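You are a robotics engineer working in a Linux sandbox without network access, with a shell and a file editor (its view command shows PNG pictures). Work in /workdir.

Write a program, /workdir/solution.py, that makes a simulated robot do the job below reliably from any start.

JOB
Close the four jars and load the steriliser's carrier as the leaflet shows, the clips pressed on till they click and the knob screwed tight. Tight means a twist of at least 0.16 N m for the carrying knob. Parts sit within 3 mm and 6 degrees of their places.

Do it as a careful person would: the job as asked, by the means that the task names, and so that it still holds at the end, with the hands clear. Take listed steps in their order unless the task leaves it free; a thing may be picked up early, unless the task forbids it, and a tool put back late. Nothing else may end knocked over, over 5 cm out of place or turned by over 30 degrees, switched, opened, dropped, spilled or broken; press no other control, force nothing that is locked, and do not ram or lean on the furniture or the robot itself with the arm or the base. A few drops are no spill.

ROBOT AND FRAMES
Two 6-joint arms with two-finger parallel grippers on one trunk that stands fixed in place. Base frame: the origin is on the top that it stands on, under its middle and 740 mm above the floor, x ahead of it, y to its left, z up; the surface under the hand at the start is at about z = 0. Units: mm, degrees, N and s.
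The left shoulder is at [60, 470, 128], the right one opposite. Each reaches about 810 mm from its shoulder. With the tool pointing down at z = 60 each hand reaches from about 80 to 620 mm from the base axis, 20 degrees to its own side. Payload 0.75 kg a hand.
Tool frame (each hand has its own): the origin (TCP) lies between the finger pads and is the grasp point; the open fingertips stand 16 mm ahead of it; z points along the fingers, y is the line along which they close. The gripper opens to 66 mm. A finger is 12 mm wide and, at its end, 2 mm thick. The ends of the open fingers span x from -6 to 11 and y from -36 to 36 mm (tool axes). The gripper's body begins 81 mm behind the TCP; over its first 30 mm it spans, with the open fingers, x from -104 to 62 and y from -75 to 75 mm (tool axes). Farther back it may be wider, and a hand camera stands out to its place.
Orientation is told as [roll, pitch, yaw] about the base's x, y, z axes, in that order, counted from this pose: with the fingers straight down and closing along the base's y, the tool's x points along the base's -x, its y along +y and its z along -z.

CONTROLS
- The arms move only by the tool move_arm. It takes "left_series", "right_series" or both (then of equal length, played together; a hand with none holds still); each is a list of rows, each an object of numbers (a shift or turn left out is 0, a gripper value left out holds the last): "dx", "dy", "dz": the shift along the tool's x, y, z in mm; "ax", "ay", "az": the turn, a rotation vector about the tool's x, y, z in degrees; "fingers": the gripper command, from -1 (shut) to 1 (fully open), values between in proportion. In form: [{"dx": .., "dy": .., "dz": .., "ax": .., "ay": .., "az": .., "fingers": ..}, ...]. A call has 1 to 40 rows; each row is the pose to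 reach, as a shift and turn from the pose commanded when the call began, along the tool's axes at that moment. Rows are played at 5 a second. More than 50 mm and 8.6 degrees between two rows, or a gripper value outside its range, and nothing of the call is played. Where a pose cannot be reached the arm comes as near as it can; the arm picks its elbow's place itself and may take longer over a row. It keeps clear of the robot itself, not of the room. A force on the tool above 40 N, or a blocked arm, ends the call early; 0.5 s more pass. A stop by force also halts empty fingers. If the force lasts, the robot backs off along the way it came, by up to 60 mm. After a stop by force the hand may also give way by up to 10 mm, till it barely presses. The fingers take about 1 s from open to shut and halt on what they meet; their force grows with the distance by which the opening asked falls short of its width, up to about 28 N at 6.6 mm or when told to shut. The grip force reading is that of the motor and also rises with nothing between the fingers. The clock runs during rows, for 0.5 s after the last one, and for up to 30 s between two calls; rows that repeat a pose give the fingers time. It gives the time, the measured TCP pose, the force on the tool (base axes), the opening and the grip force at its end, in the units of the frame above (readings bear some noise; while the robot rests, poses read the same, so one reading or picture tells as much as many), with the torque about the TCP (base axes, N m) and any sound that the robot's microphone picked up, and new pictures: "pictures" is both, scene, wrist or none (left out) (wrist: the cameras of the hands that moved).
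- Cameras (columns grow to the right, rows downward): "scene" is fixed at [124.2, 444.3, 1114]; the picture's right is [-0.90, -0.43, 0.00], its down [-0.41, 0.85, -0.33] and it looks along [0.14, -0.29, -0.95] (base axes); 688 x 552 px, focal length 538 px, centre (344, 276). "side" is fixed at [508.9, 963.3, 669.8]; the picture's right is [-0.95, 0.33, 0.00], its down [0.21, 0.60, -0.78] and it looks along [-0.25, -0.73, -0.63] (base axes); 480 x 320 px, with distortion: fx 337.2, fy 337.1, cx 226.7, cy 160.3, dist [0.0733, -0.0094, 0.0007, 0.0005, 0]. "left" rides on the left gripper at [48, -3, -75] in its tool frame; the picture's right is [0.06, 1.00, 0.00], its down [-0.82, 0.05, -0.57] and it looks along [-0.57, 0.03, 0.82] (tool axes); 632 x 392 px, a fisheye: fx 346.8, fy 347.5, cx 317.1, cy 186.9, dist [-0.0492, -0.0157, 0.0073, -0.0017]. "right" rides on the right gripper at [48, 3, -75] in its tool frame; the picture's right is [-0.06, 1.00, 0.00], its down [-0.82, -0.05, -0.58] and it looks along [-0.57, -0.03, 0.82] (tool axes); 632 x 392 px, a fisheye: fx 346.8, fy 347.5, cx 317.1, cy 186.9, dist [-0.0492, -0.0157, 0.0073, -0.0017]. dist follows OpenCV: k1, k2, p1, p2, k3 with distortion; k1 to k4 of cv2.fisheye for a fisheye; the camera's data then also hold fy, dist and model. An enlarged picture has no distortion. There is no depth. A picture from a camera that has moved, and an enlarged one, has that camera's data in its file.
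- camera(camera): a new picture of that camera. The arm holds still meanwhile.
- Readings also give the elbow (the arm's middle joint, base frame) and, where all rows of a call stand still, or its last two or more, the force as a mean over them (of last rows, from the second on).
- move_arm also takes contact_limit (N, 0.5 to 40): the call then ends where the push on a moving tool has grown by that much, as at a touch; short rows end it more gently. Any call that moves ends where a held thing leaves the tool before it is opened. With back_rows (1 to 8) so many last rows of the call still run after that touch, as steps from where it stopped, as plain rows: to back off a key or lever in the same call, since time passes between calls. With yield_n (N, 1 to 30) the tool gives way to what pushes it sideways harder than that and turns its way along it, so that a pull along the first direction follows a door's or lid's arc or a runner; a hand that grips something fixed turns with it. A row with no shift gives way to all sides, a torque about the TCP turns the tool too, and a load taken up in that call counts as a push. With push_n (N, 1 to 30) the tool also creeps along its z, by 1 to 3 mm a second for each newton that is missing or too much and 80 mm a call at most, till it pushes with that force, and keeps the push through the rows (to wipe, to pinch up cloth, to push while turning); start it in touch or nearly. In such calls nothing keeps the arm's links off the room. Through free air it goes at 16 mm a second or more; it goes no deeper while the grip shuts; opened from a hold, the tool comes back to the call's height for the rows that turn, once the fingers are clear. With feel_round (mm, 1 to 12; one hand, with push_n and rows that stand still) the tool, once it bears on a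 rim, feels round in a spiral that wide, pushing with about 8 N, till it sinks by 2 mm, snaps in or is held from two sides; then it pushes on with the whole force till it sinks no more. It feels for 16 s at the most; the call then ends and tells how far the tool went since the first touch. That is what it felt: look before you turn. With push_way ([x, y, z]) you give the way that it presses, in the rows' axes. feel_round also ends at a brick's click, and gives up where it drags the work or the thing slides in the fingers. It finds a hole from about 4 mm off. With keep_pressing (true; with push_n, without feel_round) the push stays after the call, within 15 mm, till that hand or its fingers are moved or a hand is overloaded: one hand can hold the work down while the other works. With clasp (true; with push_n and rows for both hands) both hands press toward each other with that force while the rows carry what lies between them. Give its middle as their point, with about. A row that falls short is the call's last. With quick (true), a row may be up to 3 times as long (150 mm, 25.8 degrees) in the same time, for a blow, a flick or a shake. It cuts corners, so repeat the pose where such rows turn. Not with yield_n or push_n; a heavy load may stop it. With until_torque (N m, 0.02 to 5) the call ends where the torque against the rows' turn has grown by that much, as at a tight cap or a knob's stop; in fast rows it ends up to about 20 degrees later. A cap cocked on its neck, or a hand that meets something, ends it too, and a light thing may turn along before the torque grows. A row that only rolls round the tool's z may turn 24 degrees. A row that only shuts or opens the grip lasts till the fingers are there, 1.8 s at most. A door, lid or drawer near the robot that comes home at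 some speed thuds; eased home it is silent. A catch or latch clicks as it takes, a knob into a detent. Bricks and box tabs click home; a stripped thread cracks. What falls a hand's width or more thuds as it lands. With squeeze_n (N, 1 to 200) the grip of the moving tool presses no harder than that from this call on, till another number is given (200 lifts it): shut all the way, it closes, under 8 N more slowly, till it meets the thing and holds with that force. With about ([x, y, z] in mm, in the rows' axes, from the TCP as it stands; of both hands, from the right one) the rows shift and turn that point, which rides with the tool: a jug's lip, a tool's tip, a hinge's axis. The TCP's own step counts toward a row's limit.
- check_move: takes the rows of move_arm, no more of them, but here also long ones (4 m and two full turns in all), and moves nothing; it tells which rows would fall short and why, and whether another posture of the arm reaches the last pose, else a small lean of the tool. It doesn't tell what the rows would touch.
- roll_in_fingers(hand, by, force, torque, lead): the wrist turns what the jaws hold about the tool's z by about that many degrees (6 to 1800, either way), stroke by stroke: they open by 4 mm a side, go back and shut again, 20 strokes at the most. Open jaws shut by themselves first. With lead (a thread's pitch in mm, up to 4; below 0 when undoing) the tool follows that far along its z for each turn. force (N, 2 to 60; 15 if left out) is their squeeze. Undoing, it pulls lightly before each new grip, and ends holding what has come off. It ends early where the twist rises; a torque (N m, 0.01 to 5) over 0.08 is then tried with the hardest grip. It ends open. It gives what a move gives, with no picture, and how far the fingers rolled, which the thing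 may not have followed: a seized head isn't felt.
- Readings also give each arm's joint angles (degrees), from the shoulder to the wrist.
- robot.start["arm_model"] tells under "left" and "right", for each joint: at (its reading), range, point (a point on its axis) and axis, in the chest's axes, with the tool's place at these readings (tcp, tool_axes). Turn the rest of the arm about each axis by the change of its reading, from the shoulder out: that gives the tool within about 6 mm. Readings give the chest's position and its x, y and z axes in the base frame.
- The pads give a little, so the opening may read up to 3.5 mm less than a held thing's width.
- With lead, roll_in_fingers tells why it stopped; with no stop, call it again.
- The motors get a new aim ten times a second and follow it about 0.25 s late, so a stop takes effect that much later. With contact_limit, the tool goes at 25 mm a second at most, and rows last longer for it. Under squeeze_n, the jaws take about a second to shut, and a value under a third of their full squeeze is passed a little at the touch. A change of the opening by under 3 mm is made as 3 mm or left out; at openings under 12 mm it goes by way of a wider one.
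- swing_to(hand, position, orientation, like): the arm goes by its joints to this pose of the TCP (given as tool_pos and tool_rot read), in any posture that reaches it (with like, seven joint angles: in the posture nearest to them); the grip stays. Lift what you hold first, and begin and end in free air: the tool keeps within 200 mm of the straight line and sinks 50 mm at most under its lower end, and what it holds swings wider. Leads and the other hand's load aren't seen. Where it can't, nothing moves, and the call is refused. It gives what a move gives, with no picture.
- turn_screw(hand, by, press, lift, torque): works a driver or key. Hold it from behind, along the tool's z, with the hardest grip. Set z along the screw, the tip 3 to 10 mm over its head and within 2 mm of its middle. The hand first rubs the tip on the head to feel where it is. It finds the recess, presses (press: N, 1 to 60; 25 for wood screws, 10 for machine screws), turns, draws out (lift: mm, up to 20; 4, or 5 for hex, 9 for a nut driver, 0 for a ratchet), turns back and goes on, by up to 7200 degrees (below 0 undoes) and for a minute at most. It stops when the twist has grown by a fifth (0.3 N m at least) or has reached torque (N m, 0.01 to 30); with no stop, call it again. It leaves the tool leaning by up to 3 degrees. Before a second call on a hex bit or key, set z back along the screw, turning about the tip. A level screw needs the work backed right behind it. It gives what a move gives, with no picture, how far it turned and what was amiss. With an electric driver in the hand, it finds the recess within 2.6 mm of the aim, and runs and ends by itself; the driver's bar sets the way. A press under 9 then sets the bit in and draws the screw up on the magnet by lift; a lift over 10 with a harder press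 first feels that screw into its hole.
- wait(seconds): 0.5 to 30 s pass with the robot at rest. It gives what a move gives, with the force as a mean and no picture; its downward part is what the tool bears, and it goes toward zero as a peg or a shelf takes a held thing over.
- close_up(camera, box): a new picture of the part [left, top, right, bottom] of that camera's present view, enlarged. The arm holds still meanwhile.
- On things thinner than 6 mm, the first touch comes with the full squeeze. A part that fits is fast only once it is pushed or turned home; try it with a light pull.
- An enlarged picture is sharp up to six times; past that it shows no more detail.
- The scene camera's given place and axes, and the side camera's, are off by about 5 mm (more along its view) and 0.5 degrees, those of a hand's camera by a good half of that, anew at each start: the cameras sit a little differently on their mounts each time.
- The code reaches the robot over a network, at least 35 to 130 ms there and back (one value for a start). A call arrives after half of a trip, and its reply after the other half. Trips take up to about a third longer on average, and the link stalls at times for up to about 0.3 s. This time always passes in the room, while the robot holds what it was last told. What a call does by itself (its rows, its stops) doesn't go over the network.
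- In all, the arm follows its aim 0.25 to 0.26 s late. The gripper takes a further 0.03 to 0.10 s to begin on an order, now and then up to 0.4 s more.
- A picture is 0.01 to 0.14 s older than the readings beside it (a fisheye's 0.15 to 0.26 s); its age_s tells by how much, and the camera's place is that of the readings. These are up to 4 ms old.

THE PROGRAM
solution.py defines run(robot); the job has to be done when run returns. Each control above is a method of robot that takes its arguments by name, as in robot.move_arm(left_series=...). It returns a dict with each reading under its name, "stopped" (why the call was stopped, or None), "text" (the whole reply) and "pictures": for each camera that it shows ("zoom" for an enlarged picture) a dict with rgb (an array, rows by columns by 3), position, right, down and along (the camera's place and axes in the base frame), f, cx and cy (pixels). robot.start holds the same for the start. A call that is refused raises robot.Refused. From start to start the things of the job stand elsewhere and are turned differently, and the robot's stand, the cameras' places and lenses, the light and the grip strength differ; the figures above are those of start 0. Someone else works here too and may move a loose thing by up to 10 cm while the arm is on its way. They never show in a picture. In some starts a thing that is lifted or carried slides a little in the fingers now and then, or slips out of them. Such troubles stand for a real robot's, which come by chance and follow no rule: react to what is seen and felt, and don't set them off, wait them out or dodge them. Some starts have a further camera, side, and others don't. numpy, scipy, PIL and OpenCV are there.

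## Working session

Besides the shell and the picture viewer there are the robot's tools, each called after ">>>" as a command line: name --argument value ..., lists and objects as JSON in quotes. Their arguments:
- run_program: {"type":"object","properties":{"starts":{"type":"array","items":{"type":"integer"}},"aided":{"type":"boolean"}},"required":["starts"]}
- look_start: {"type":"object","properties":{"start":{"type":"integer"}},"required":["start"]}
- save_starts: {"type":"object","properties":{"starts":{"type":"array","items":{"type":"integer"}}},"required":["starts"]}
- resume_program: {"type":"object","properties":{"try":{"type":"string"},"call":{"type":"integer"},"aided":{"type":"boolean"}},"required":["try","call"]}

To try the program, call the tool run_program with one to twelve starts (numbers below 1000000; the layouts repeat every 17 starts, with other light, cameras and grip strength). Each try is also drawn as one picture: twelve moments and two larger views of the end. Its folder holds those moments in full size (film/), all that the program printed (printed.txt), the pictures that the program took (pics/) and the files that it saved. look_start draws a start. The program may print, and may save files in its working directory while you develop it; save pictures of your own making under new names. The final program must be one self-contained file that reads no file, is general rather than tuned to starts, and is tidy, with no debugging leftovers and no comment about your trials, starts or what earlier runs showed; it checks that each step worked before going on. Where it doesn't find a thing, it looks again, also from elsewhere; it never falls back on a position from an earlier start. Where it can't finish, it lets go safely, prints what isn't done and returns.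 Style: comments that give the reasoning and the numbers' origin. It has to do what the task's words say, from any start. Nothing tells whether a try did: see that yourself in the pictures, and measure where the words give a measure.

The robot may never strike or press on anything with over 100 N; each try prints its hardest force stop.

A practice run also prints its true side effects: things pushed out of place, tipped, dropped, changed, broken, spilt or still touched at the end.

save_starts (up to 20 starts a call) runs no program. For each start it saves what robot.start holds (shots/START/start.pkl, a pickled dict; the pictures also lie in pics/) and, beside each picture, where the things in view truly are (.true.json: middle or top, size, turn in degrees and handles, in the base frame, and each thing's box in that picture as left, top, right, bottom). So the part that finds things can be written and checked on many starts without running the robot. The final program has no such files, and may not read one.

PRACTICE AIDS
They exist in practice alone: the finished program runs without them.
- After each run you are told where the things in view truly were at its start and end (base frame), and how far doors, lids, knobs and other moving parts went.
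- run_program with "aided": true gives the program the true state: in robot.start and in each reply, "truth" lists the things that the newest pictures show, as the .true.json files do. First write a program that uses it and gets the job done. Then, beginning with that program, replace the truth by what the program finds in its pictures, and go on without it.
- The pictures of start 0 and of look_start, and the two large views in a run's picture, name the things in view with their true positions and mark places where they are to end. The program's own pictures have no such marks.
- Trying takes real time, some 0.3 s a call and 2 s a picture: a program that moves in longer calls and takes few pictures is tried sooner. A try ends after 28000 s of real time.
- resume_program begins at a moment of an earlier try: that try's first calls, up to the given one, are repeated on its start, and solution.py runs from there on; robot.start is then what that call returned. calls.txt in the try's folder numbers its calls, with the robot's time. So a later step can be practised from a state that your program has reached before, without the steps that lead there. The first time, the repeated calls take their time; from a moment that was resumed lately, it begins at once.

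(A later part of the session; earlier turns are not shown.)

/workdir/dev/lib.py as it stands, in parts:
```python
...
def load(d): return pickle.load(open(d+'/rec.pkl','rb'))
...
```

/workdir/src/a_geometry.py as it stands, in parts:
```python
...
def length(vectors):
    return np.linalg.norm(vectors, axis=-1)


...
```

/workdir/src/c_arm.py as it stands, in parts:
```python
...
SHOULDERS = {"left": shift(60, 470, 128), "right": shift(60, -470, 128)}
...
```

View /tmp/m.png

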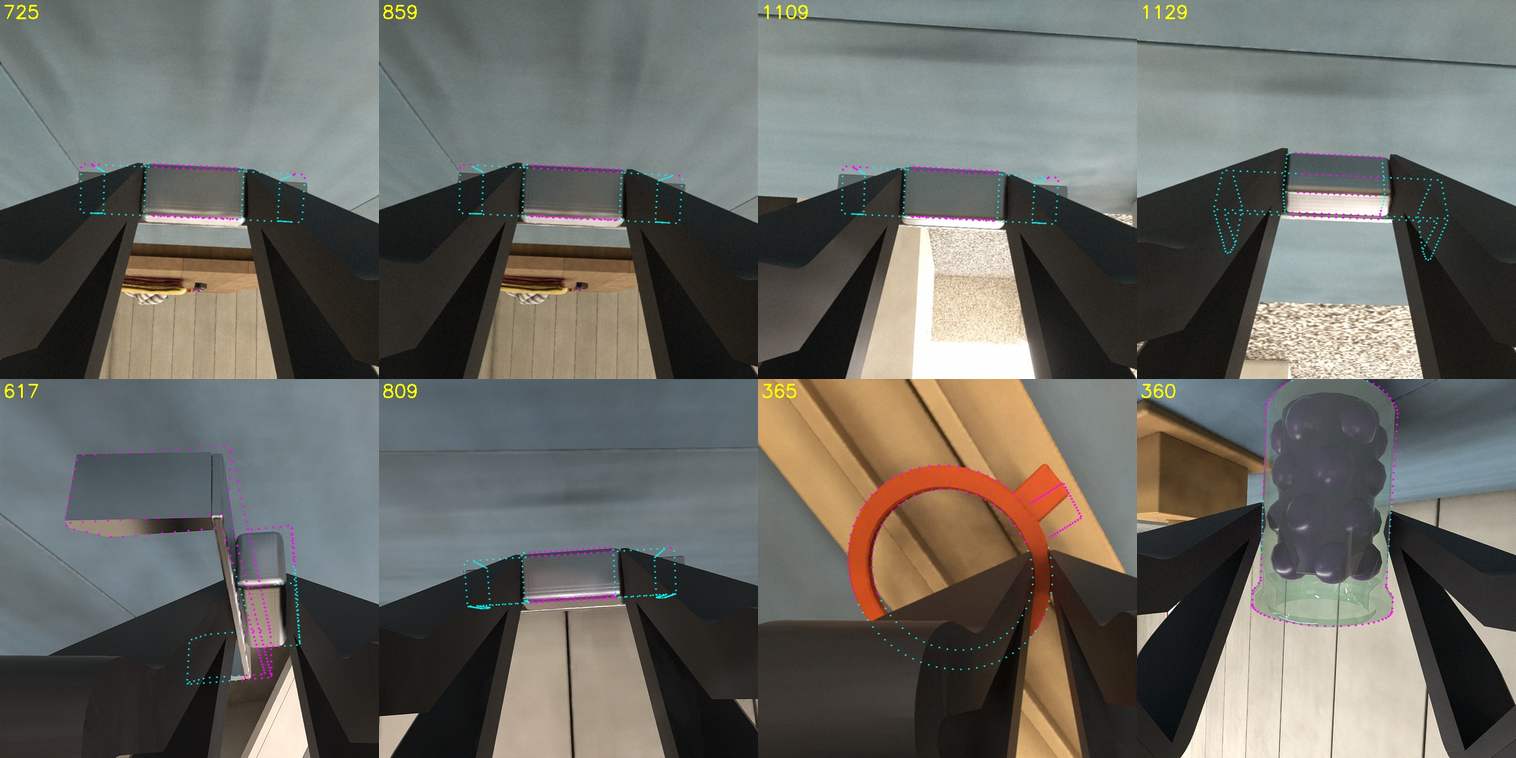

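```bash
cd /workdir; sed -n '/^\[186\] plan/,/^\[209\]/p' runs/035_start123/out.txt | cut -c1-420; python3 - <<'E'
exec(open('dev/lib.py').read())
st,calls,S=load('runs/035_start123')
for i in list(range(190,209))+list(range(350,362)):
    n,k,r=calls[i]
    if isinstance(r,dict) and 'left_tool_pos' in r:
        j=[ (t['centre'],t['tilt']) for t in r.get('truth',[]) if 'damson' in t['name']]
        print(i+1,n,len(k.get('left_series',[])),r['left_tool_pos'],r['left_wrist_force'],r['left_wrist_torque'],r['left_grip_width'],r['left_joint angles'],bool(r['stopped']),j)
E
```

```text
[186] plan [('left', 11, 60, [110.0, 200.0]), ('left', 0, 0, [320.0, 65.0])] 4.33
[191] measure damson jar moved [-0.11 -0.09  0.76 -0.15  0.02  0.89] score 0.79 seen 0.97
[194]   settle [ 0.05  0.24 -0.15]
[196] measure damson jar moved [ 0.2  -0.53  0.56 -0.1  -0.11  0.23] score 0.77 seen 0.91
[197]   in 8 [-0.5   0.63  0.44]
[198]   in 0 [0.36 0.3  0.49]
[199] gripped 50.1 32.6 skew 0
[202] in hand damson jar [-0.83  0.12  0.2  -0.08 -0.17 -0.01] score 0.71 0.73 seen 0.76 open 50.1 slide [-0.38  0.12 -0.22 -0.24 -0.27 -0.24] 
[203] TROUBLE the left arm was stopped: stopped in row 4 (left hand): the force on the tool passed its limit at 40 N (the readings are from after the stop); the commanded pose is now the measured one ['  File "solution.py", line 1383, in go_by_joints', '    ~~~~~~^^^^^^^^^^^^^^^^^^^^^^^^^^^^^^^^^^^^^^^^^^^^', '    raise Trouble(f"the {self.side} arm was stopped: {stopped}")']
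[209] plan [('left', 11, 60, [110.0, 200.0]), ('left', 0, 0, [320.0, 65.0])] 4.58
192 move_arm 18 [620.7, 10.1, 65.1] [-10.0, 4.6, 5.4] [0.12, 0.05, -0.1] 66.0 [36.5, 51.8, 0.0, 58.4, 46.8, 14.2, -51.9] False [([642.0, -10.0, 41.0], 0)]
193 swing_to 0 [623.3, 14.4, 66.9] [13.0, -7.6, -6.7] [-0.06, 0.03, 0.0] 66.0 [36.3, 51.4, 0.0, 58.7, 45.1, 14.1, -52.2] False [([642.0, -10.0, 41.0], 0)]
194 swing_to 0 [625.3, 7.1, 61.3] [-10.9, 5.8, 4.1] [0.01, -0.21, 0.12] 66.0 [36.6, 53.4, 0.0, 55.8, 43.0, 14.6, -48.0] False [([642.0, -10.0, 41.0], 0)]
195 wait 0 [625.6, 6.6, 61.4] [-11.2, 5.9, 4.8] [0.02, -0.17, 0.1] 66.0 [36.6, 53.5, 0.0, 55.7, 43.0, 14.6, -48.0] False [([642.0, -10.0, 41.0], 0)]
197 swing_to 0 [632.8, -1.7, 55.0] [-13.1, 7.3, 3.6] [-0.12, -0.11, 0.13] 66.0 [36.8, 57.0, 0.0, 50.2, 38.6, 16.2, -42.7] False [([642.0, -10.0, 41.0], 0)]
198 swing_to 0 [638.2, -7.4, 51.2] [-13.4, 6.9, 3.3] [-0.12, -0.11, 0.11] 66.0 [36.9, 59.7, 0.0, 45.4, 34.4, 17.9, -38.5] False [([642.0, -10.0, 41.0], 0)]
199 move_arm 3 [638.1, -8.1, 50.9] [-13.3, 7.2, 5.5] [0.17, -0.04, 0.01] 50.1 [37.0, 59.9, 0.0, 45.1, 34.0, 18.0, -38.4] False [([642.0, -10.0, 41.0], 0)]
200 move_arm 4 [636.7, -8.2, 55.9] [10.4, -6.9, -14.3] [-0.13, -0.1, 0.11] 50.1 [37.0, 59.6, 0.0, 43.7, 29.5, 21.0, -33.6] False [([640.0, -9.0, 45.0], 2)]
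201 wait 0 [636.6, -8.4, 56.8] [11.9, -7.3, -15.0] [-0.15, -0.11, 0.11] 50.1 [37.0, 59.5, 0.0, 43.7, 29.5, 21.0, -33.6] False [([640.0, -9.0, 46.0], 2)]
203 move_arm 16 [633.0, -6.2, 51.5] [-11.3, 7.4, 0.4] [-0.09, -0.05, 0.02] 50.1 [37.0, 59.1, 0.0, 45.1, 29.7, 21.2, -34.0] True [([637.0, -7.0, 41.0], 1)]
204 swing_to 0 [632.7, -6.2, 51.6] [-0.4, 0.7, -5.4] [-0.15, -0.11, 0.1] 50.1 [37.0, 59.1, 0.0, 44.9, 29.3, 21.5, -33.8] False [([636.0, -7.0, 41.0], 1)]
205 move_arm 3 [632.7, -6.1, 51.9] [-4.0, 2.4, -5.5] [-0.21, -0.11, 0.09] 50.1 [37.0, 59.0, 0.0, 44.9, 29.1, 21.6, -33.6] False [([636.0, -7.0, 41.0], 2)]
206 move_arm 3 [637.9, -8.4, 65.4] [17.7, -11.4, -15.0] [-0.09, -0.02, 0.05] 50.1 [37.0, 59.0, 0.0, 43.8, 29.6, 20.5, -33.9] False [([642.0, -10.0, 55.0], 1)]
207 move_arm 5 [637.2, -7.9, 52.4] [-0.4, 0.3, 2.1] [0.18, 0.11, -0.14] 50.1 [37.0, 59.5, 0.0, 45.6, 33.9, 18.0, -38.2] False [([641.0, -9.0, 42.0], 1)]
208 move_arm 3 [637.8, -8.1, 53.2] [-0.2, 1.6, 2.0] [0.02, 0.17, -0.1] 64.1 [37.0, 59.5, 0.0, 45.6, 34.8, 17.6, -39.3] False [([642.0, -10.0, 41.0], 0)]
209 move_arm 4 [623.1, 9.8, 85.2] [14.8, -7.1, -6.6] [0.13, 0.12, -0.18] 64.1 [36.5, 50.3, 0.0, 58.4, 47.7, 13.9, -52.8] False [([642.0, -10.0, 41.0], 0)]
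351 swing_to 0 [618.0, 18.1, 70.0] [14.2, -9.2, -5.0] [0.08, 0.1, -0.14] 64.1 [36.6, 49.7, 0.0, 60.4, 37.4, 14.2, -43.8] False [([641.0, -15.0, 41.0], 0)]
352 swing_to 0 [620.8, 8.6, 66.1] [-12.4, 7.0, 3.1] [-0.1, -0.14, 0.16] 64.1 [37.0, 52.0, 0.0, 56.8, 36.1, 15.2, -41.0] False [([641.0, -15.0, 41.0], 0)]
353 wait 0 [620.8, 8.3, 66.1] [-11.7, 7.3, 3.3] [-0.07, -0.05, 0.09] 64.1 [37.0, 52.1, 0.0, 56.8, 36.1, 15.2, -41.0] False [([641.0, -15.0, 41.0], 0)]
355 swing_to 0 [627.7, 0.3, 59.3] [-13.7, 8.0, 3.5] [-0.13, -0.13, 0.12] 64.1 [37.4, 55.2, 0.0, 52.0, 31.2, 16.0, -35.4] False [([641.0, -15.0, 41.0], 0)]
356 swing_to 0 [632.8, -5.2, 54.9] [-13.5, 8.9, 3.0] [-0.13, -0.13, 0.15] 64.1 [37.4, 57.8, 0.0, 47.6, 28.6, 18.0, -32.8] False [([641.0, -15.0, 41.0], 0)]
357 move_arm 3 [632.3, -7.2, 56.4] [-14.6, 9.9, 3.6] [-0.17, -0.17, 0.1] 50.3 [37.6, 57.9, 0.0, 47.2, 28.3, 18.1, -32.7] False [([642.0, -15.0, 41.0], 0)]
358 move_arm 4 [629.7, -6.0, 59.5] [17.7, -12.4, -15.1] [-0.19, -0.13, 0.08] 50.3 [37.6, 57.5, 0.0, 46.4, 24.8, 20.9, -29.2] False [([639.0, -13.0, 43.0], 2)]
359 wait 0 [629.9, -6.3, 60.6] [18.1, -12.0, -14.9] [-0.08, -0.12, 0.11] 50.3 [37.6, 57.4, 0.0, 46.4, 24.8, 20.9, -29.2] False [([639.0, -13.0, 44.0], 2)]
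361 move_arm 3 [630.0, -6.2, 61.5] [17.7, -13.0, -14.3] [-0.11, -0.13, 0.07] 50.3 [37.6, 57.4, 0.0, 46.4, 24.8, 20.9, -29.2] False [([639.0, -13.0, 45.0], 2)]
362 move_arm 2 [632.6, -7.5, 69.2] [21.0, -14.4, -15.0] [0.07, -0.03, -0.01] 50.3 [37.6, 57.3, 0.0, 45.6, 24.8, 20.7, -28.8] False [([642.0, -15.0, 53.0], 1)]
```

View /workdir/runs/035_start123/film.png

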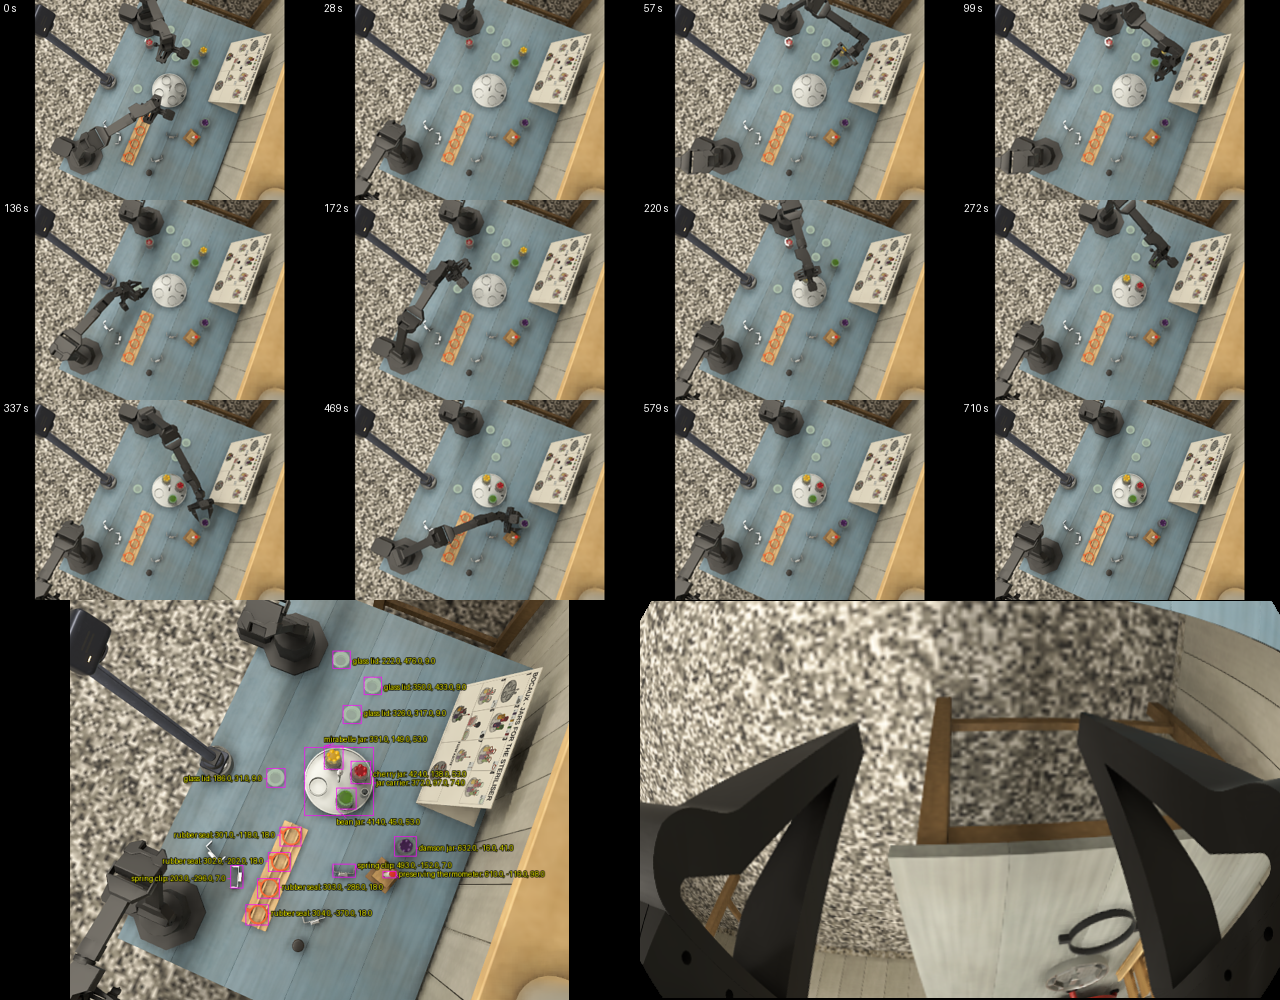

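```bash
cd /workdir; cat > /tmp/a.py <<'E'
exec(open('dev/lib.py').read())
rows=[];F=[]
for d in sorted(glob.glob('runs/03[345]*')):
    if not os.path.exists(d+'/rec.pkl'): continue
    st,calls,S=load(d)
    for i,(name,k,r) in enumerate(calls):
        if not isinstance(r,dict) or 't' not in r: continue
        for side in('left','right'):
            ser=k.get(side+'_series')
            if ser and len(ser)>6 and not r['stopped']: F.append((r[side+'_joint angles'][3],length(np.array(r[side+'_wrist_force']))))
            if ser and ser[-1].get('fingers')==-1 and r[side+'_grip_width']>1:
                for j in range(i+1,min(i+5,len(calls))):
                    if calls[j][0]=='move_arm': break
                k2,r2=calls[j][1:]
                if not isinstance(r2,dict) or side+'_series' not in k2 or r2['stopped']: continue
                p=np.array(r[side+'_tool_pos']);rise=r2[side+'_tool_pos'][2]-p[2]
                rows.append((r[side+'_grip_width'],p[2],length(p[:2]-SHOULDERS[side][:2,3]),rise,r2[side+'_wrist_force'][2],r[side+'_joint angles'][3]))
rows=np.array(rows);F=np.array(F)
for nm,m,h in(('jar',(rows[:,0]>48)&(rows[:,1]>45)&(rows[:,1]<92),24),('lid',(rows[:,0]>48)&(rows[:,1]<45),17),('clip',(rows[:,0]>10)&(rows[:,0]<28),33.4)):
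    R=rows[m];print(nm)
    for lo,hi in((0,300),(300,400),(400,500),(500,600),(600,700),(700,900)):
        q=R[(R[:,2]>=lo)&(R[:,2]<hi)]
        if len(q): print('  reach',lo,len(q),'short',(h-q[:,3]).mean().round(1),(h-q[:,3]).std().round(1),'Fz',q[:,4].mean().round(1))
for lo in range(20,120,10):
    q=F[(F[:,0]>=lo)&(F[:,0]<lo+10),1]
    if len(q): print('elbow',lo,len(q),np.percentile(q,[50,90,100]).round(1))
st,calls,S=load('runs/035_start123');print(np.array([[r[k] for k in ('dx','dy','dz','ax','ay','az')] for r in calls[202][1]['left_series']]).round(1)[:8])
E
python3 /tmp/a.py
```

```text
jar
  reach 0 9 short 8.7 11.0 Fz -5.7
  reach 300 6 short 1.4 0.7 Fz -8.2
  reach 400 19 short 2.5 1.4 Fz -7.9
  reach 500 2 short 1.9 1.4 Fz -7.8
  reach 600 1 short 5.5 0.0 Fz -7.2
  reach 700 20 short 15.2 7.8 Fz -11.9
lid
  reach 0 10 short -1.7 3.0 Fz -7.3
  reach 300 2 short 0.4 0.2 Fz -7.4
  reach 400 4 short -0.2 0.9 Fz -6.6
  reach 500 1 short 0.6 0.0 Fz -6.0
  reach 600 2 short 0.3 1.9 Fz -4.1
  reach 700 1 short 0.5 0.0 Fz -7.1
clip
  reach 0 1 short -0.4 0.0 Fz -6.2
  reach 300 17 short 5.9 13.2 Fz -5.4
  reach 400 12 short 1.8 2.3 Fz -7.3
  reach 500 10 short 1.9 24.0 Fz -6.0
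  reach 600 6 short 11.2 16.9 Fz -3.3
  reach 700 1 short 0.5 0.0 Fz -5.4
elbow 20 32 [13.1 20.8 23.6]
elbow 30 94 [13.8 20.8 25.8]
elbow 40 119 [15.9 20.3 23.4]
elbow 50 164 [11.9 17.1 21.7]
elbow 60 106 [12.9 16.3 18.8]
elbow 70 104 [10.5 13.2 16.1]
elbow 80 132 [ 9.8 12.6 14.9]
elbow 90 93 [ 8.  11.2 11.9]
elbow 100 106 [ 7.5  9.8 10.8]
elbow 110 756 [ 4.7  7.3 11.6]
[[  8.2  -1.2   2.4   0.3   1.1  -0.1]
 [ -4.3  -1.5  -6.    0.2   0.4   0.1]
 [-26.5  -2.2 -22.    0.1  -1.    0.3]
 [-47.9  -3.2 -38.8  -0.1  -2.4   0.6]
 [-68.5  -4.4 -56.5  -0.2  -3.7   0.8]
 [-74.9 -15.9 -68.    1.3  -2.9   2.4]
 [-68.9 -33.9 -74.1   4.2  -0.3   5.3]
 [-62.7 -51.7 -81.3   7.2   2.2   8.1]]
```

```bash
cd /workdir; ls; wc -l src/*; cat mk.sh; cat dev/cur.py; cat dev/sub.py
```

```text
dev
mk.sh
mont.py
pics
runs
shots
solution.py
src
start0
   121 src/a_geometry.py
   103 src/b_camera.py
   328 src/c_arm.py
   142 src/d_room.py
   221 src/e_edges.py
   102 src/f_shapes.py
   224 src/g_find.py
   370 src/h_bench.py
   232 src/i_plan.py
   284 src/j_hands.py
   409 src/k_job.py
  2536 total
#!/bin/bash
cd /workdir; cat src/[a-z]_*.py dev/cur.py "$@" dev/rec.py > solution.py; python3 -c "import ast;ast.parse(open('solution.py').read())"
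RESUME=[]
def sub(f,a,b,n=1):
    f='/workdir/src/'+f
    s=open(f).read();assert s.count(a)>=1,(f,a);open(f,'w').write(s.replace(a,b) if n==0 else s.replace(a,b,n))
def cut(f,a,b,new):
    f='/workdir/src/'+f
    s=open(f).read();i=s.index(a);j=s.index(b,i) if b else len(s);open(f,'w').write(s[:i]+new+s[j:])
```

```bash
cd /workdir; cat src/a_geometry.py src/b_camera.py src/c_arm.py
```

```text
"""Close four preserving jars and load the steriliser's carrier.

Units are mm, degrees and N. A pose is a 4 x 4 matrix; most helpers also take stacks of poses.
The world frame is the robot's base frame, with z = 0 on the table.
"""
import contextlib
import copy
import functools
import itertools

import cv2
import numpy as np
from scipy import ndimage, optimize
from scipy.spatial.transform import Rotation


class Trouble(Exception):
    """A step did not go as planned; the caller looks again and retries."""


class Hopeless(Exception):
    """Trying again would not help."""


class Lost(Trouble):
    """A thing is not where it was thought to be."""

    def __init__(self, thing):
        super().__init__(f"the {thing.kind.name} is not where it was")
        self.thing = thing


# ---------------------------------------------------------------------------------------------
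# Geometry
# ---------------------------------------------------------------------------------------------

UP = np.array([0.0, 0.0, 1.0])


def turn(axis, angle):
    """The pose that turns about the axis 'x', 'y' or 'z'."""
    angle = np.radians(angle)
    i, j = {"x": (1, 2), "y": (2, 0), "z": (0, 1)}[axis]
    pose = np.tile(np.eye(4), np.shape(angle) + (1, 1))
    pose[..., i, i] = pose[..., j, j] = np.cos(angle)
    pose[..., j, i] = np.sin(angle)
    pose[..., i, j] = -np.sin(angle)
    return pose


def shift(x=0.0, y=0.0, z=0.0):
    offset = np.stack(np.broadcast_arrays(x, y, z), -1)
    pose = np.tile(np.eye(4), offset.shape[:-1] + (1, 1))
    pose[..., :3, 3] = offset
    return pose


def to_pose(six):
    """The pose of a shift and a rotation vector, six numbers in all."""
    six = np.asarray(six, float)
    pose = shift(six[..., 0], six[..., 1], six[..., 2])
    turns = Rotation.from_rotvec(np.radians(six[..., 3:]).reshape(-1, 3)).as_matrix()
    pose[..., :3, :3] = turns.reshape(six.shape[:-1] + (3, 3))
    return pose


def to_six(pose):
    turns = Rotation.from_matrix(pose[..., :3, :3].reshape(-1, 3, 3)).as_rotvec(degrees=True)
    return np.concatenate([pose[..., :3, 3], turns.reshape(pose.shape[:-2] + (3,))], -1)


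def inverse(pose):
    return np.linalg.inv(pose)


def apply(pose, points):
    """Points (n x 3) carried by a pose, or by each pose of a stack."""
    return np.asarray(points, float) @ np.swapaxes(pose[..., :3, :3], -1, -2) + pose[..., None, :3, 3]


def nudge(pose, six):
    """The pose shifted along, and turned in place about, the axes of its parent frame."""
    step = to_pose(six)
    moved = step @ pose
    moved[..., :3, 3] = pose[..., :3, 3] + step[..., :3, 3]
    return moved


def gap(pose, start):
    """The six numbers with which nudge() takes start to pose."""
    step = pose @ inverse(start)
    step[..., :3, 3] = pose[..., :3, 3] - start[..., :3, 3]
    return to_six(step)


def length(vectors):
    return np.linalg.norm(vectors, axis=-1)


def unit(vectors):
    return vectors / (length(vectors)[..., None] + 1e-12)


def wrap(angle, period=360.0):
    return (angle + period / 2) % period - period / 2


def bearing(vector):
    return np.degrees(np.arctan2(vector[..., 1], vector[..., 0]))


def lean(pose):
    """The angle between a pose's z axis and the vertical."""
    return np.degrees(np.arccos(np.clip(pose[..., 2, 2], -1, 1)))


def grid(*axes):
    """All combinations of the given values, one in each row."""
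    return np.stack(np.meshgrid(*axes, indexing="ij"), -1).reshape(-1, len(axes)).astype(float)


# ---------------------------------------------------------------------------------------------
# Cameras
# ---------------------------------------------------------------------------------------------

class View:
    """One picture with its lens and its pose (x right, y down, z along the view)."""

    def __init__(self, picture):
        self.rgb = np.ascontiguousarray(picture["rgb"])
        self.pose = shift(*picture["position"])
        axes = np.transpose([picture["right"], picture["down"], picture["along"]])
        self.pose[:3, :3] = Rotation.from_matrix(axes).as_matrix()
        self.focal = np.array([picture["f"], picture.get("fy", picture["f"])], float)
        self.centre = np.array([picture["cx"], picture["cy"]], float)
        self.fisheye = picture["dist"] if picture.get("model") == "fisheye" else None
        self.hidden = np.zeros(self.rgb.shape[:2], bool)    # pixels that show the robot itself
        self.layers = {}

    def layer(self, name, make):
        """An image worked out from the picture, made only once."""
        if name not in self.layers:
            self.layers[name] = make()
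        return self.layers[name]

    @property
    def colours(self):
        return self.layer("colours", lambda: self.rgb.astype(np.float32))

    @property
    def eye(self):
        return self.pose[:3, 3]

    @property
    def size(self):
        return np.array(self.rgb.shape[1::-1])

    def at(self, pose):
        """The same picture, taken to have been shot from another pose."""
        other = copy.copy(self)
        other.pose, other.layers = pose, dict(self.layers)
        return other

    def scale(self, pose):
        """Pixels per mm at this place."""
        return self.focal[0] / length(pose[:3, 3] - self.eye)

    def bend(self, angle):
        """The fisheye's radius, in focal lengths, for a ray at this angle (radians)."""
        return angle * np.polyval([*self.fisheye[::-1], 1.0], angle * angle)

    def pixels(self, points):
        local = (np.asarray(points, float) - self.eye) @ self.pose[:3, :3]
        if self.fisheye is None:
            flat = local[..., :2] / np.maximum(local[..., 2:], 1e-3)
        else:
            # The lens polynomial holds only a little beyond the picture's corners (1.15 rad).
            angle = np.arctan2(length(local[..., :2]), local[..., 2])
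            radius = np.where(angle < 1.3, self.bend(angle), angle)
            flat = unit(local[..., :2]) * radius[..., None]
        return flat * self.focal + self.centre

    def rays(self, pixels):
        flat = (np.asarray(pixels, float) - self.centre) / self.focal
        if self.fisheye is not None:
            radius = angle = length(flat)[..., None] + 1e-9
            for _ in range(8):
                angle = angle * radius / self.bend(angle)
            flat = unit(flat) * np.tan(angle)
        return unit(np.concatenate([flat, np.ones_like(flat[..., :1])], -1)) @ self.pose[:3, :3].T

    def on_level(self, pixels, height):
        """Where the rays of these pixels meet the level plane at this height."""
        rays = self.rays(pixels)
        return self.eye + rays * (height - self.eye[2]) / np.minimum(rays[..., 2:], -1e-3)

    def shows(self, pixels, border=3):
        """Which pixels lie in the picture and not on the robot."""
        inside = np.all((pixels >= border) & (pixels < self.size - 1 - border), -1)
        return inside & ~self.sample(self.hidden, pixels)

    def sample(self, image, pixels):
        cells = np.clip(np.rint(pixels), 0, self.size - 1).astype(int)
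        return image[cells[..., 1], cells[..., 0]]

    def hide(self, points, margin):
        """Mark the convex hull of these points, widened by margin pixels, as robot."""
        hull = cv2.convexHull(np.clip(self.pixels(points), -2e4, 2e4).astype(np.int32))
        mask = self.hidden.astype(np.uint8)
        cv2.fillConvexPoly(mask, hull, 1)
        cv2.polylines(mask, [hull], True, 1, max(1, int(2 * margin)))
        self.hidden = mask > 0

    def box_round(self, points, margin, aspect):
        """A close-up box of this width-to-height ratio that holds the points, as far as it can."""
        pixels = np.clip(self.pixels(points), 0, self.size)
        low, high = pixels.min(0) - margin, pixels.max(0) + margin
        # Enlarging more than six times shows no more detail.
        width = max(high[0] - low[0], (high[1] - low[1]) * aspect, self.size[0] / 6)
        span = np.minimum([width, width / aspect], self.size)
        low = np.clip((low + high - span) / 2, 0, self.size - span)
        return [int(v) for v in (*low, *(low + span))]


# ---------------------------------------------------------------------------------------------
# Arms
# ---------------------------------------------------------------------------------------------

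# Link lengths and joint ranges as robot.start["arm_model"] gives them. Joints are counted here so
# that both arms share one chain; MIRROR turns them into the left arm's readings.
SHOULDERS = {"left": shift(60, 470, 128), "right": shift(60, -470, 128)}
MIRROR = {"left": np.array([-1, 1, 1, -1, 1, -1]), "right": np.ones(6)}
ELBOW_OFFSET, UPPER_ARM, FOREARM, HAND_LENGTH = 59.55, 300.0, 300.0, 200.0
FINGERS_DOWN = turn("y", 180)       # the tool pose that reads as roll = pitch = yaw = 0
FULL_OPENING = 66.0

# The joints are kept some degrees inside their ranges, which leaves room for the lead of the aim.
# The elbow is also kept from stretching out and the wrist from straightening, where a small move
# of the tool takes a large one of the joints.
JOINT_LOW = np.array([-165, -95, 26, -160, 14, -166])
JOINT_HIGH = np.array([165, 64, 168, 160, 120, 166])

STIFFNESS = np.array([1.5, 4.6, 4.2, 1.5, 3.0, 1.5])    # N m per degree, from pressing on the table

# Rough link masses (kg). They only give the shape of the gravity load; its effect is learnt.
UPPER_ARM_MASS, FOREARM_MASS, HAND_MASS = 0.8, 0.95, 1.1


def chain(joints):
    """The poses of the upper arm, forearm and tool, seen from the shoulder."""
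    q = np.moveaxis(np.asarray(joints, float), -1, 0)
    upper = turn("z", q[0]) @ turn("y", q[1])
    fore = upper @ shift(ELBOW_OFFSET, 0, UPPER_ARM) @ turn("y", q[2] - 90)
    wrist = fore @ shift(FOREARM) @ turn("x", q[3]) @ turn("y", q[4]) @ turn("x", q[5])
    return upper, fore, wrist @ shift(HAND_LENGTH) @ turn("y", 90)


def solve_chain(tool):
    """The joints, elbow up and wrist bent down, for tool poses seen from the shoulder.

    Out of reach the elbow comes out straight, which JOINT_LOW rules out.
    """
    wrist = tool[..., :3, 3] - HAND_LENGTH * tool[..., :3, 2]
    upper = np.hypot(ELBOW_OFFSET, UPPER_ARM)
    crank = np.arctan2(ELBOW_OFFSET, UPPER_ARM)
    bend = np.arccos(np.clip((length(wrist) ** 2 - upper ** 2 - FOREARM ** 2) / (2 * upper * FOREARM), -1, 1))
    rise = (np.arctan2(length(wrist[..., :2]), wrist[..., 2])
            - np.arctan2(FOREARM * np.sin(bend), upper + FOREARM * np.cos(bend)))
    waist, shoulder, elbow = bearing(wrist), np.degrees(rise - crank), np.degrees(bend + crank)
    rest = turn("y", 90 - shoulder - elbow) @ turn("z", -waist) @ tool @ turn("y", -90)
    hand = np.degrees([np.arctan2(rest[..., 1, 0], -rest[..., 2, 0]),
                       np.arccos(np.clip(rest[..., 0, 0], -1, 1)),
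                       np.arctan2(rest[..., 0, 1], rest[..., 0, 2])])
    return np.stack([waist, shoulder, elbow, *hand], -1)


def gravity_load(joints):
    """The torque (N m) that the arm's own weight puts on each joint."""
    upper, fore, tool = chain(joints)
    elbow, wrist = fore[..., :3, 3], tool[..., :3, 3] - HAND_LENGTH * tool[..., :3, 2]
    hand = wrist + 0.42 * HAND_LENGTH * tool[..., :3, 2]
    forearm = 0.4 * elbow + 0.6 * wrist
    on_wrist = HAND_MASS * (hand - wrist)
    on_elbow = HAND_MASS * (hand - elbow) + FOREARM_MASS * (forearm - elbow)
    on_shoulder = HAND_MASS * hand + FOREARM_MASS * forearm + UPPER_ARM_MASS * 0.7 * elbow
    pitch_axis = (fore @ turn("x", np.asarray(joints)[..., 3]))[..., :3, 1]
    levers = [(on_shoulder, upper[..., :3, 1]), (on_elbow, upper[..., :3, 1]),
              (on_wrist, fore[..., :3, 0]), (on_wrist, pitch_axis)]
    loads = [np.sum(np.cross(lever, [0, 0, -9.81e-3]) * axis, -1) for lever, axis in levers]
    return np.stack([0 * loads[0], *loads, 0 * loads[0]], -1)


def jacobian(joints):
    """The tool's shift and turn (rows) for one degree of each joint (columns)."""
    return gap(chain(joints + 0.01 * np.eye(6))[2], chain(joints)[2]).T / 0.01


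def resample(path, pace, gentle=False):
    """A path of joints in even steps of the tool, with short ones at its ends if gentle."""
    tools = chain(path)[2]
    steps = gap(tools[1:], tools[:-1])
    # A row may be 50 mm or 8.6 degrees long, so a degree counts for 5.8 mm.
    way = np.cumsum([0, *np.maximum(length(steps[:, :3]), 5.8 * length(steps[:, 3:])) + 1e-6])
    ends = [0.2, 0.55] if gentle and way[-1] > 3 * pace else []
    marks = np.cumsum([0, *ends, *np.ones(int(way[-1] / pace - 2 * sum(ends)) + 1), *ends[::-1]])
    return np.transpose([np.interp(marks / marks[-1], way / way[-1], joint) for joint in path.T])


class Lead:
    """How far each joint's aim must lie beyond the place where the joint is to come to rest.

    A soft joint hangs under its load and stops short by its friction, which grows with the load
    and depends on the side that it comes from. A Kalman filter learns these three parts, and a
    fourth that holds only nearby, from every free move.
    """

    # Rows that are repeated scatter by this much at the tool (mm and degrees).
    SCATTER = np.array([0.8, 0.8, 1.4, 0.2, 0.2, 0.15])

    def __init__(self):
        # First guesses, from stepping each joint to and fro.
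        self.weights = grid([0], [0.15] * 6, [0], [0])
        self.weights[1:3] = [-0.1, 0.3, 0.04, 0], [-0.09, 0.15, 0.04, 0]
        self.weights[3:5, 0] = -0.45, -0.25
        self.doubt = np.diag(np.tile([0.08, 0.12, 0.04, 0.1], 6) ** 2)

    @staticmethod
    def terms(joints, sides):
        load = gravity_load(joints)
        return np.stack([load, sides, sides * np.abs(load), np.ones_like(load)], -1)

    def expect(self, joints, sides):
        return np.sum(self.terms(joints, sides) * self.weights, -1)

    def learn(self, joints, sides, lead, travel, scatter=1.0):
        drift = min(0.01 + 0.003 * travel, 0.08)
        self.doubt += np.diag(np.tile([0, drift / 5, 0, drift], 6) ** 2)
        moved = sides != 0
        terms = (np.eye(6)[:, :, None] * self.terms(joints, sides)).reshape(6, 24)[moved]
        scatter = (np.linalg.pinv(jacobian(joints)) * self.SCATTER * scatter)[moved]
        noise = scatter @ scatter.T + 0.03 ** 2 * np.eye(len(scatter))
        gain = self.doubt @ terms.T @ np.linalg.inv(terms @ self.doubt @ terms.T + noise)
        self.weights += (gain @ (lead[moved] - terms @ self.weights.ravel())).reshape(6, 4)
        self.doubt -= gain @ terms @ self.doubt


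class Arm:
    """One arm with its hand camera. Joints are always those that the motors read."""

    # The readings' error, found by calibration: an offset and a flex under load (degrees per N m)
    # for each joint, then shift and turn of the shoulder and of the camera on the hand.
    OFFSET, FLEX, BASE, MOUNT = slice(0, 6), slice(6, 12), slice(12, 18), slice(18, 24)
    # What this make of arm has in common, and how far one arm may differ from that.
    USUAL = np.array([0, -0.1, 0.25, 0, 0, 0, 0, 0, -0.06, -0.08, -0.02, 0, *[0] * 12])
    SPREAD = np.array([1, 0.6, 0.6, 3, 3, 3, 0.01, 0.03, 0.07, 0.07, 0.07, 0.01,
                       10, 10, 2, 0.3, 0.3, 0.3, 3, 3, 3, 0.35, 0.35, 0.35])

    def __init__(self, robot, side):
        self.robot, self.side = robot, side
        self.lens = View(robot.start["pictures"][side])
        self.mount = inverse(self.read_pose(robot.start)) @ self.lens.pose
        self.errors = self.USUAL.copy()
        self.lead = Lead()
        self.aim = None         # the commanded joints; None while they are not known
        self.goal = None        # the joints at which it was last to settle
        self.sides = None       # and the sense in which each of them came there
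        self.heard = ""         # the sounds during its moves
        self.take(robot.start)

    # ----- where the arm is

    def read_pose(self, reply):
        pose = shift(*reply[self.side + "_tool_pos"])
        pose[:3, :3] = Rotation.from_euler("xyz", reply[self.side + "_tool_rot"], degrees=True).as_matrix()
        return pose @ FINGERS_DOWN

    def read_joints(self, pose):
        return solve_chain(inverse(SHOULDERS[self.side]) @ pose)

    def take(self, reply):
        self.reply = reply
        self.joints = self.read_joints(self.read_pose(reply))
        self.opening = reply[self.side + "_grip_width"]
        self.heard += reply.get("heard") or ""

    def links(self, joints, errors=None):
        """The true poses of the upper arm, forearm and tool for these joint readings."""
        errors = self.errors if errors is None else errors
        true = joints + errors[..., self.OFFSET] + errors[..., self.FLEX] * gravity_load(joints)
        base = SHOULDERS[self.side] @ to_pose(errors[..., self.BASE])
        return [base @ link for link in chain(true)]

    def tool(self, joints=None):
        return self.links(self.joints if joints is None else joints)[2]

    def camera(self, joints, errors=None):
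        errors = self.errors if errors is None else errors
        return self.links(joints, errors)[2] @ nudge(self.mount, errors[..., self.MOUNT])

    def solve(self, tool):
        """The joint readings at which the tool truly has this pose."""
        base = SHOULDERS[self.side] @ to_pose(self.errors[self.BASE])
        joints = solve_chain(inverse(base) @ tool) - self.errors[self.OFFSET]
        return joints - self.errors[self.FLEX] * gravity_load(joints)

    @staticmethod
    def allows(joints):
        return np.all((joints >= JOINT_LOW) & (joints <= JOINT_HIGH), -1)

    def without_fingers(self, view, opening):
        levels = [16, -20, -58]
        spans = np.transpose([*finger_outline(opening, levels), levels])
        corners = np.vstack([grid(span[:2], span[2:4], span[4:]) for span in spans])
        view = view.at(self.camera(self.joints))
        for side in (1, -1):
            view.hide(apply(self.tool(), corners * [1, side, 1]), 0.02 * view.focal[0])
        return view

    def picture(self, points=None, margin=25):
        """An enlarged picture of these points, or else the whole view, with the fingers masked."""
        self.take(self.robot.wait(seconds=0.5))     # the picture is up to 0.26 s old
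        if points is None:
            shot = self.robot.camera(camera=self.side)["pictures"][self.side]
        else:
            box = self.lens.at(self.camera(self.joints)).box_round(points, margin, 1.0)
            shot = self.robot.close_up(camera=self.side, box=box)["pictures"]["zoom"]
        return self.without_fingers(View(shot), self.opening)

    # ----- moving

    def swing(self, aim):
        """Set the joints' aims outright. Rows meet their pose only to about 1 mm; this repeats to 0.3."""
        pose = SHOULDERS[self.side] @ chain(aim)[2]
        angles = Rotation.from_matrix((pose @ FINGERS_DOWN)[:3, :3]).as_euler("xyz", degrees=True)
        like = np.insert(aim * MIRROR[self.side], 2, 0.0)
        try:
            self.take(self.robot.swing_to(hand=self.side, position=pose[:3, 3].tolist(),
                                          orientation=angles.tolist(), like=like.tolist()))
        except self.robot.Refused:
            if self.aim is None:
                raise Trouble(f"the {self.side} arm cannot take up its aim") from None
            self.send(resample(np.array([self.aim, aim]), 6)[1:])
        self.aim = None if self.reply["stopped"] else aim
        return self.reply["stopped"]

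    def anchor(self):
        """Make the commanded pose known: rows are relative to it, and a stop changes it."""
        aim = self.joints + self.lead.expect(self.joints, np.zeros(6))
        self.swing(aim)
        self.aim = aim

    def send(self, aims, fingers=None, **options):
        """Play one row for each aim. Tells why the robot stopped early, if it did."""
        tools = chain(np.vstack([self.aim, aims]))[2]
        rows = [dict(zip(("dx", "dy", "dz", "ax", "ay", "az"), row.tolist()))
                for row in to_six(inverse(tools[0]) @ tools[1:])]
        if fingers is not None:
            rows = [dict(row, fingers=fingers) for row in rows]
        try:
            self.take(self.robot.move_arm(**{self.side + "_series": rows}, **options))
        except self.robot.Refused as refusal:
            raise Trouble(f"a move of the {self.side} arm was refused: {refusal}") from None
        self.aim = None if self.reply["stopped"] else aims[-1]
        return self.reply["stopped"]

    def follow(self, path, pace=40.0, learn=True, **options):
        """Run along a path of joints, at about pace mm a row, with each joint's lead added."""
        if self.aim is None:
            self.anchor()
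        path = resample(np.vstack([self.joints, path]), pace, gentle=True)
        sides = np.zeros_like(path)
        for i in range(1, len(path)):
            # A joint that has next to no way left is not worth turning back.
            needed = np.abs(path[i - 1:] - path[i - 1]).max(0) > 0.05
            sides[i] = np.where(needed, np.sign(path[i] - path[i - 1]), sides[i - 1])
        aims = np.vstack([self.aim, (path + self.lead.expect(path, sides))[1:]])
        # Where a joint turns back its lead jumps, which can make a row too long.
        aims = np.vstack([resample(aims[i:i + 2], 47)[1:] for i in range(len(aims) - 1)] + [aims[-1]])
        # Calls are short enough for their turn to stay under half a circle.
        for part in np.array_split(aims, (len(aims) - 1) // 22 + 1):
            if self.send(part, **options):
                return self.reply["stopped"]
        if learn:
            # Only a joint that has come a fair way from one side shows its friction.
            sides = sides[-1] * (np.abs(path[-4:] - path[-1]).max(0) > 0.25)
            self.lead.learn(self.joints, sides, self.aim - self.joints, np.abs(path[-1] - path[0]).sum())
        return None

    def go(self, path, pace=40.0):
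        """Follow a path through free air."""
        stopped = self.follow(path, pace)
        if stopped:
            raise Trouble(f"the {self.side} arm was stopped: {stopped}")

    def line(self, tool):
        """The joints along the straight line from the tool's present pose to this one."""
        start = self.tool()
        return self.solve(nudge(start, np.linspace(0, 1, 9)[1:, None] * gap(tool, start)))

    def settle(self, tool, point, away, within, tries=6):
        """Bring a point that rides with the tool to its place, coming from the direction away.

        Tiny corrections are lost in the joints' friction, so each try backs every joint off by
        about half a degree and comes in afresh, with the lead learnt from the try before.
        """
        self.goal = self.solve(tool)
        back = self.solve(nudge(tool, [*(7 * away), 0, 0, 0])) - self.goal
        back[[0, 3]] = 0.4, -0.6    # waist and forearm roll, in the senses that cancel at the tool
        back = np.copysign(np.maximum(np.abs(back), 0.4), back)
        for done in range(tries):
            for joints in (self.goal + back, self.goal):
                way = joints - self.joints
                self.sides = np.sign(way)
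                self.swing(joints + self.lead.expect(joints, self.sides))
                self.check_free(self.tool(joints), point, 9)
                self.lead.learn(self.joints, self.sides * (np.abs(way) > 0.2), self.aim - self.joints,
                                np.abs(way).sum(), 0.4)
            log('  settle',self.miss(tool, point))  # DEV
            if length(self.miss(tool, point) / within) < 1 + 0.12 * done:
                break

    def check_free(self, tool, point, lag):
        if self.reply["stopped"] or length(self.miss(tool, point)) > lag:
            raise Trouble(f"the {self.side} hand has met something")

    def advance(self, tool, catch_up=False):
        """Go on from where the arm has settled. In free air it may also catch up what it lags."""
        start, self.goal = self.joints if catch_up else self.goal, self.solve(tool)
        before = self.lead.expect(start, self.sides)
        self.sides = np.where(np.abs(self.goal - start) > 0.15, np.sign(self.goal - start), self.sides)
        return self.swing(self.aim + self.goal - start + self.lead.expect(self.goal, self.sides) - before)

    def bear_down(self, force):
        """Add this much (N) to the downward push. Only aiming lower would push outward as well."""
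        torques = -force * jacobian(self.joints)[2] * np.degrees(1e-3)
        return self.swing(self.aim + torques / STIFFNESS)

    def roll(self, by, pace, **options):
        """Turn the last joint alone, by pace degrees a row."""
        angles = np.linspace(0, by, int(abs(by) / pace) + 2)[1:]
        return self.send(self.aim + angles[:, None] * np.eye(6)[5], **options)

    def miss(self, tool, point):
        """How far a point that rides with the tool is from where this pose would have it."""
        return (apply(self.tool(), [point]) - apply(tool, [point]))[0]

    def set_fingers(self, opening, squeeze=200):
        if self.aim is None:
            self.anchor()
        self.send(np.tile(self.aim, (3, 1)), float(2 * opening / FULL_OPENING - 1), squeeze_n=squeeze)
```

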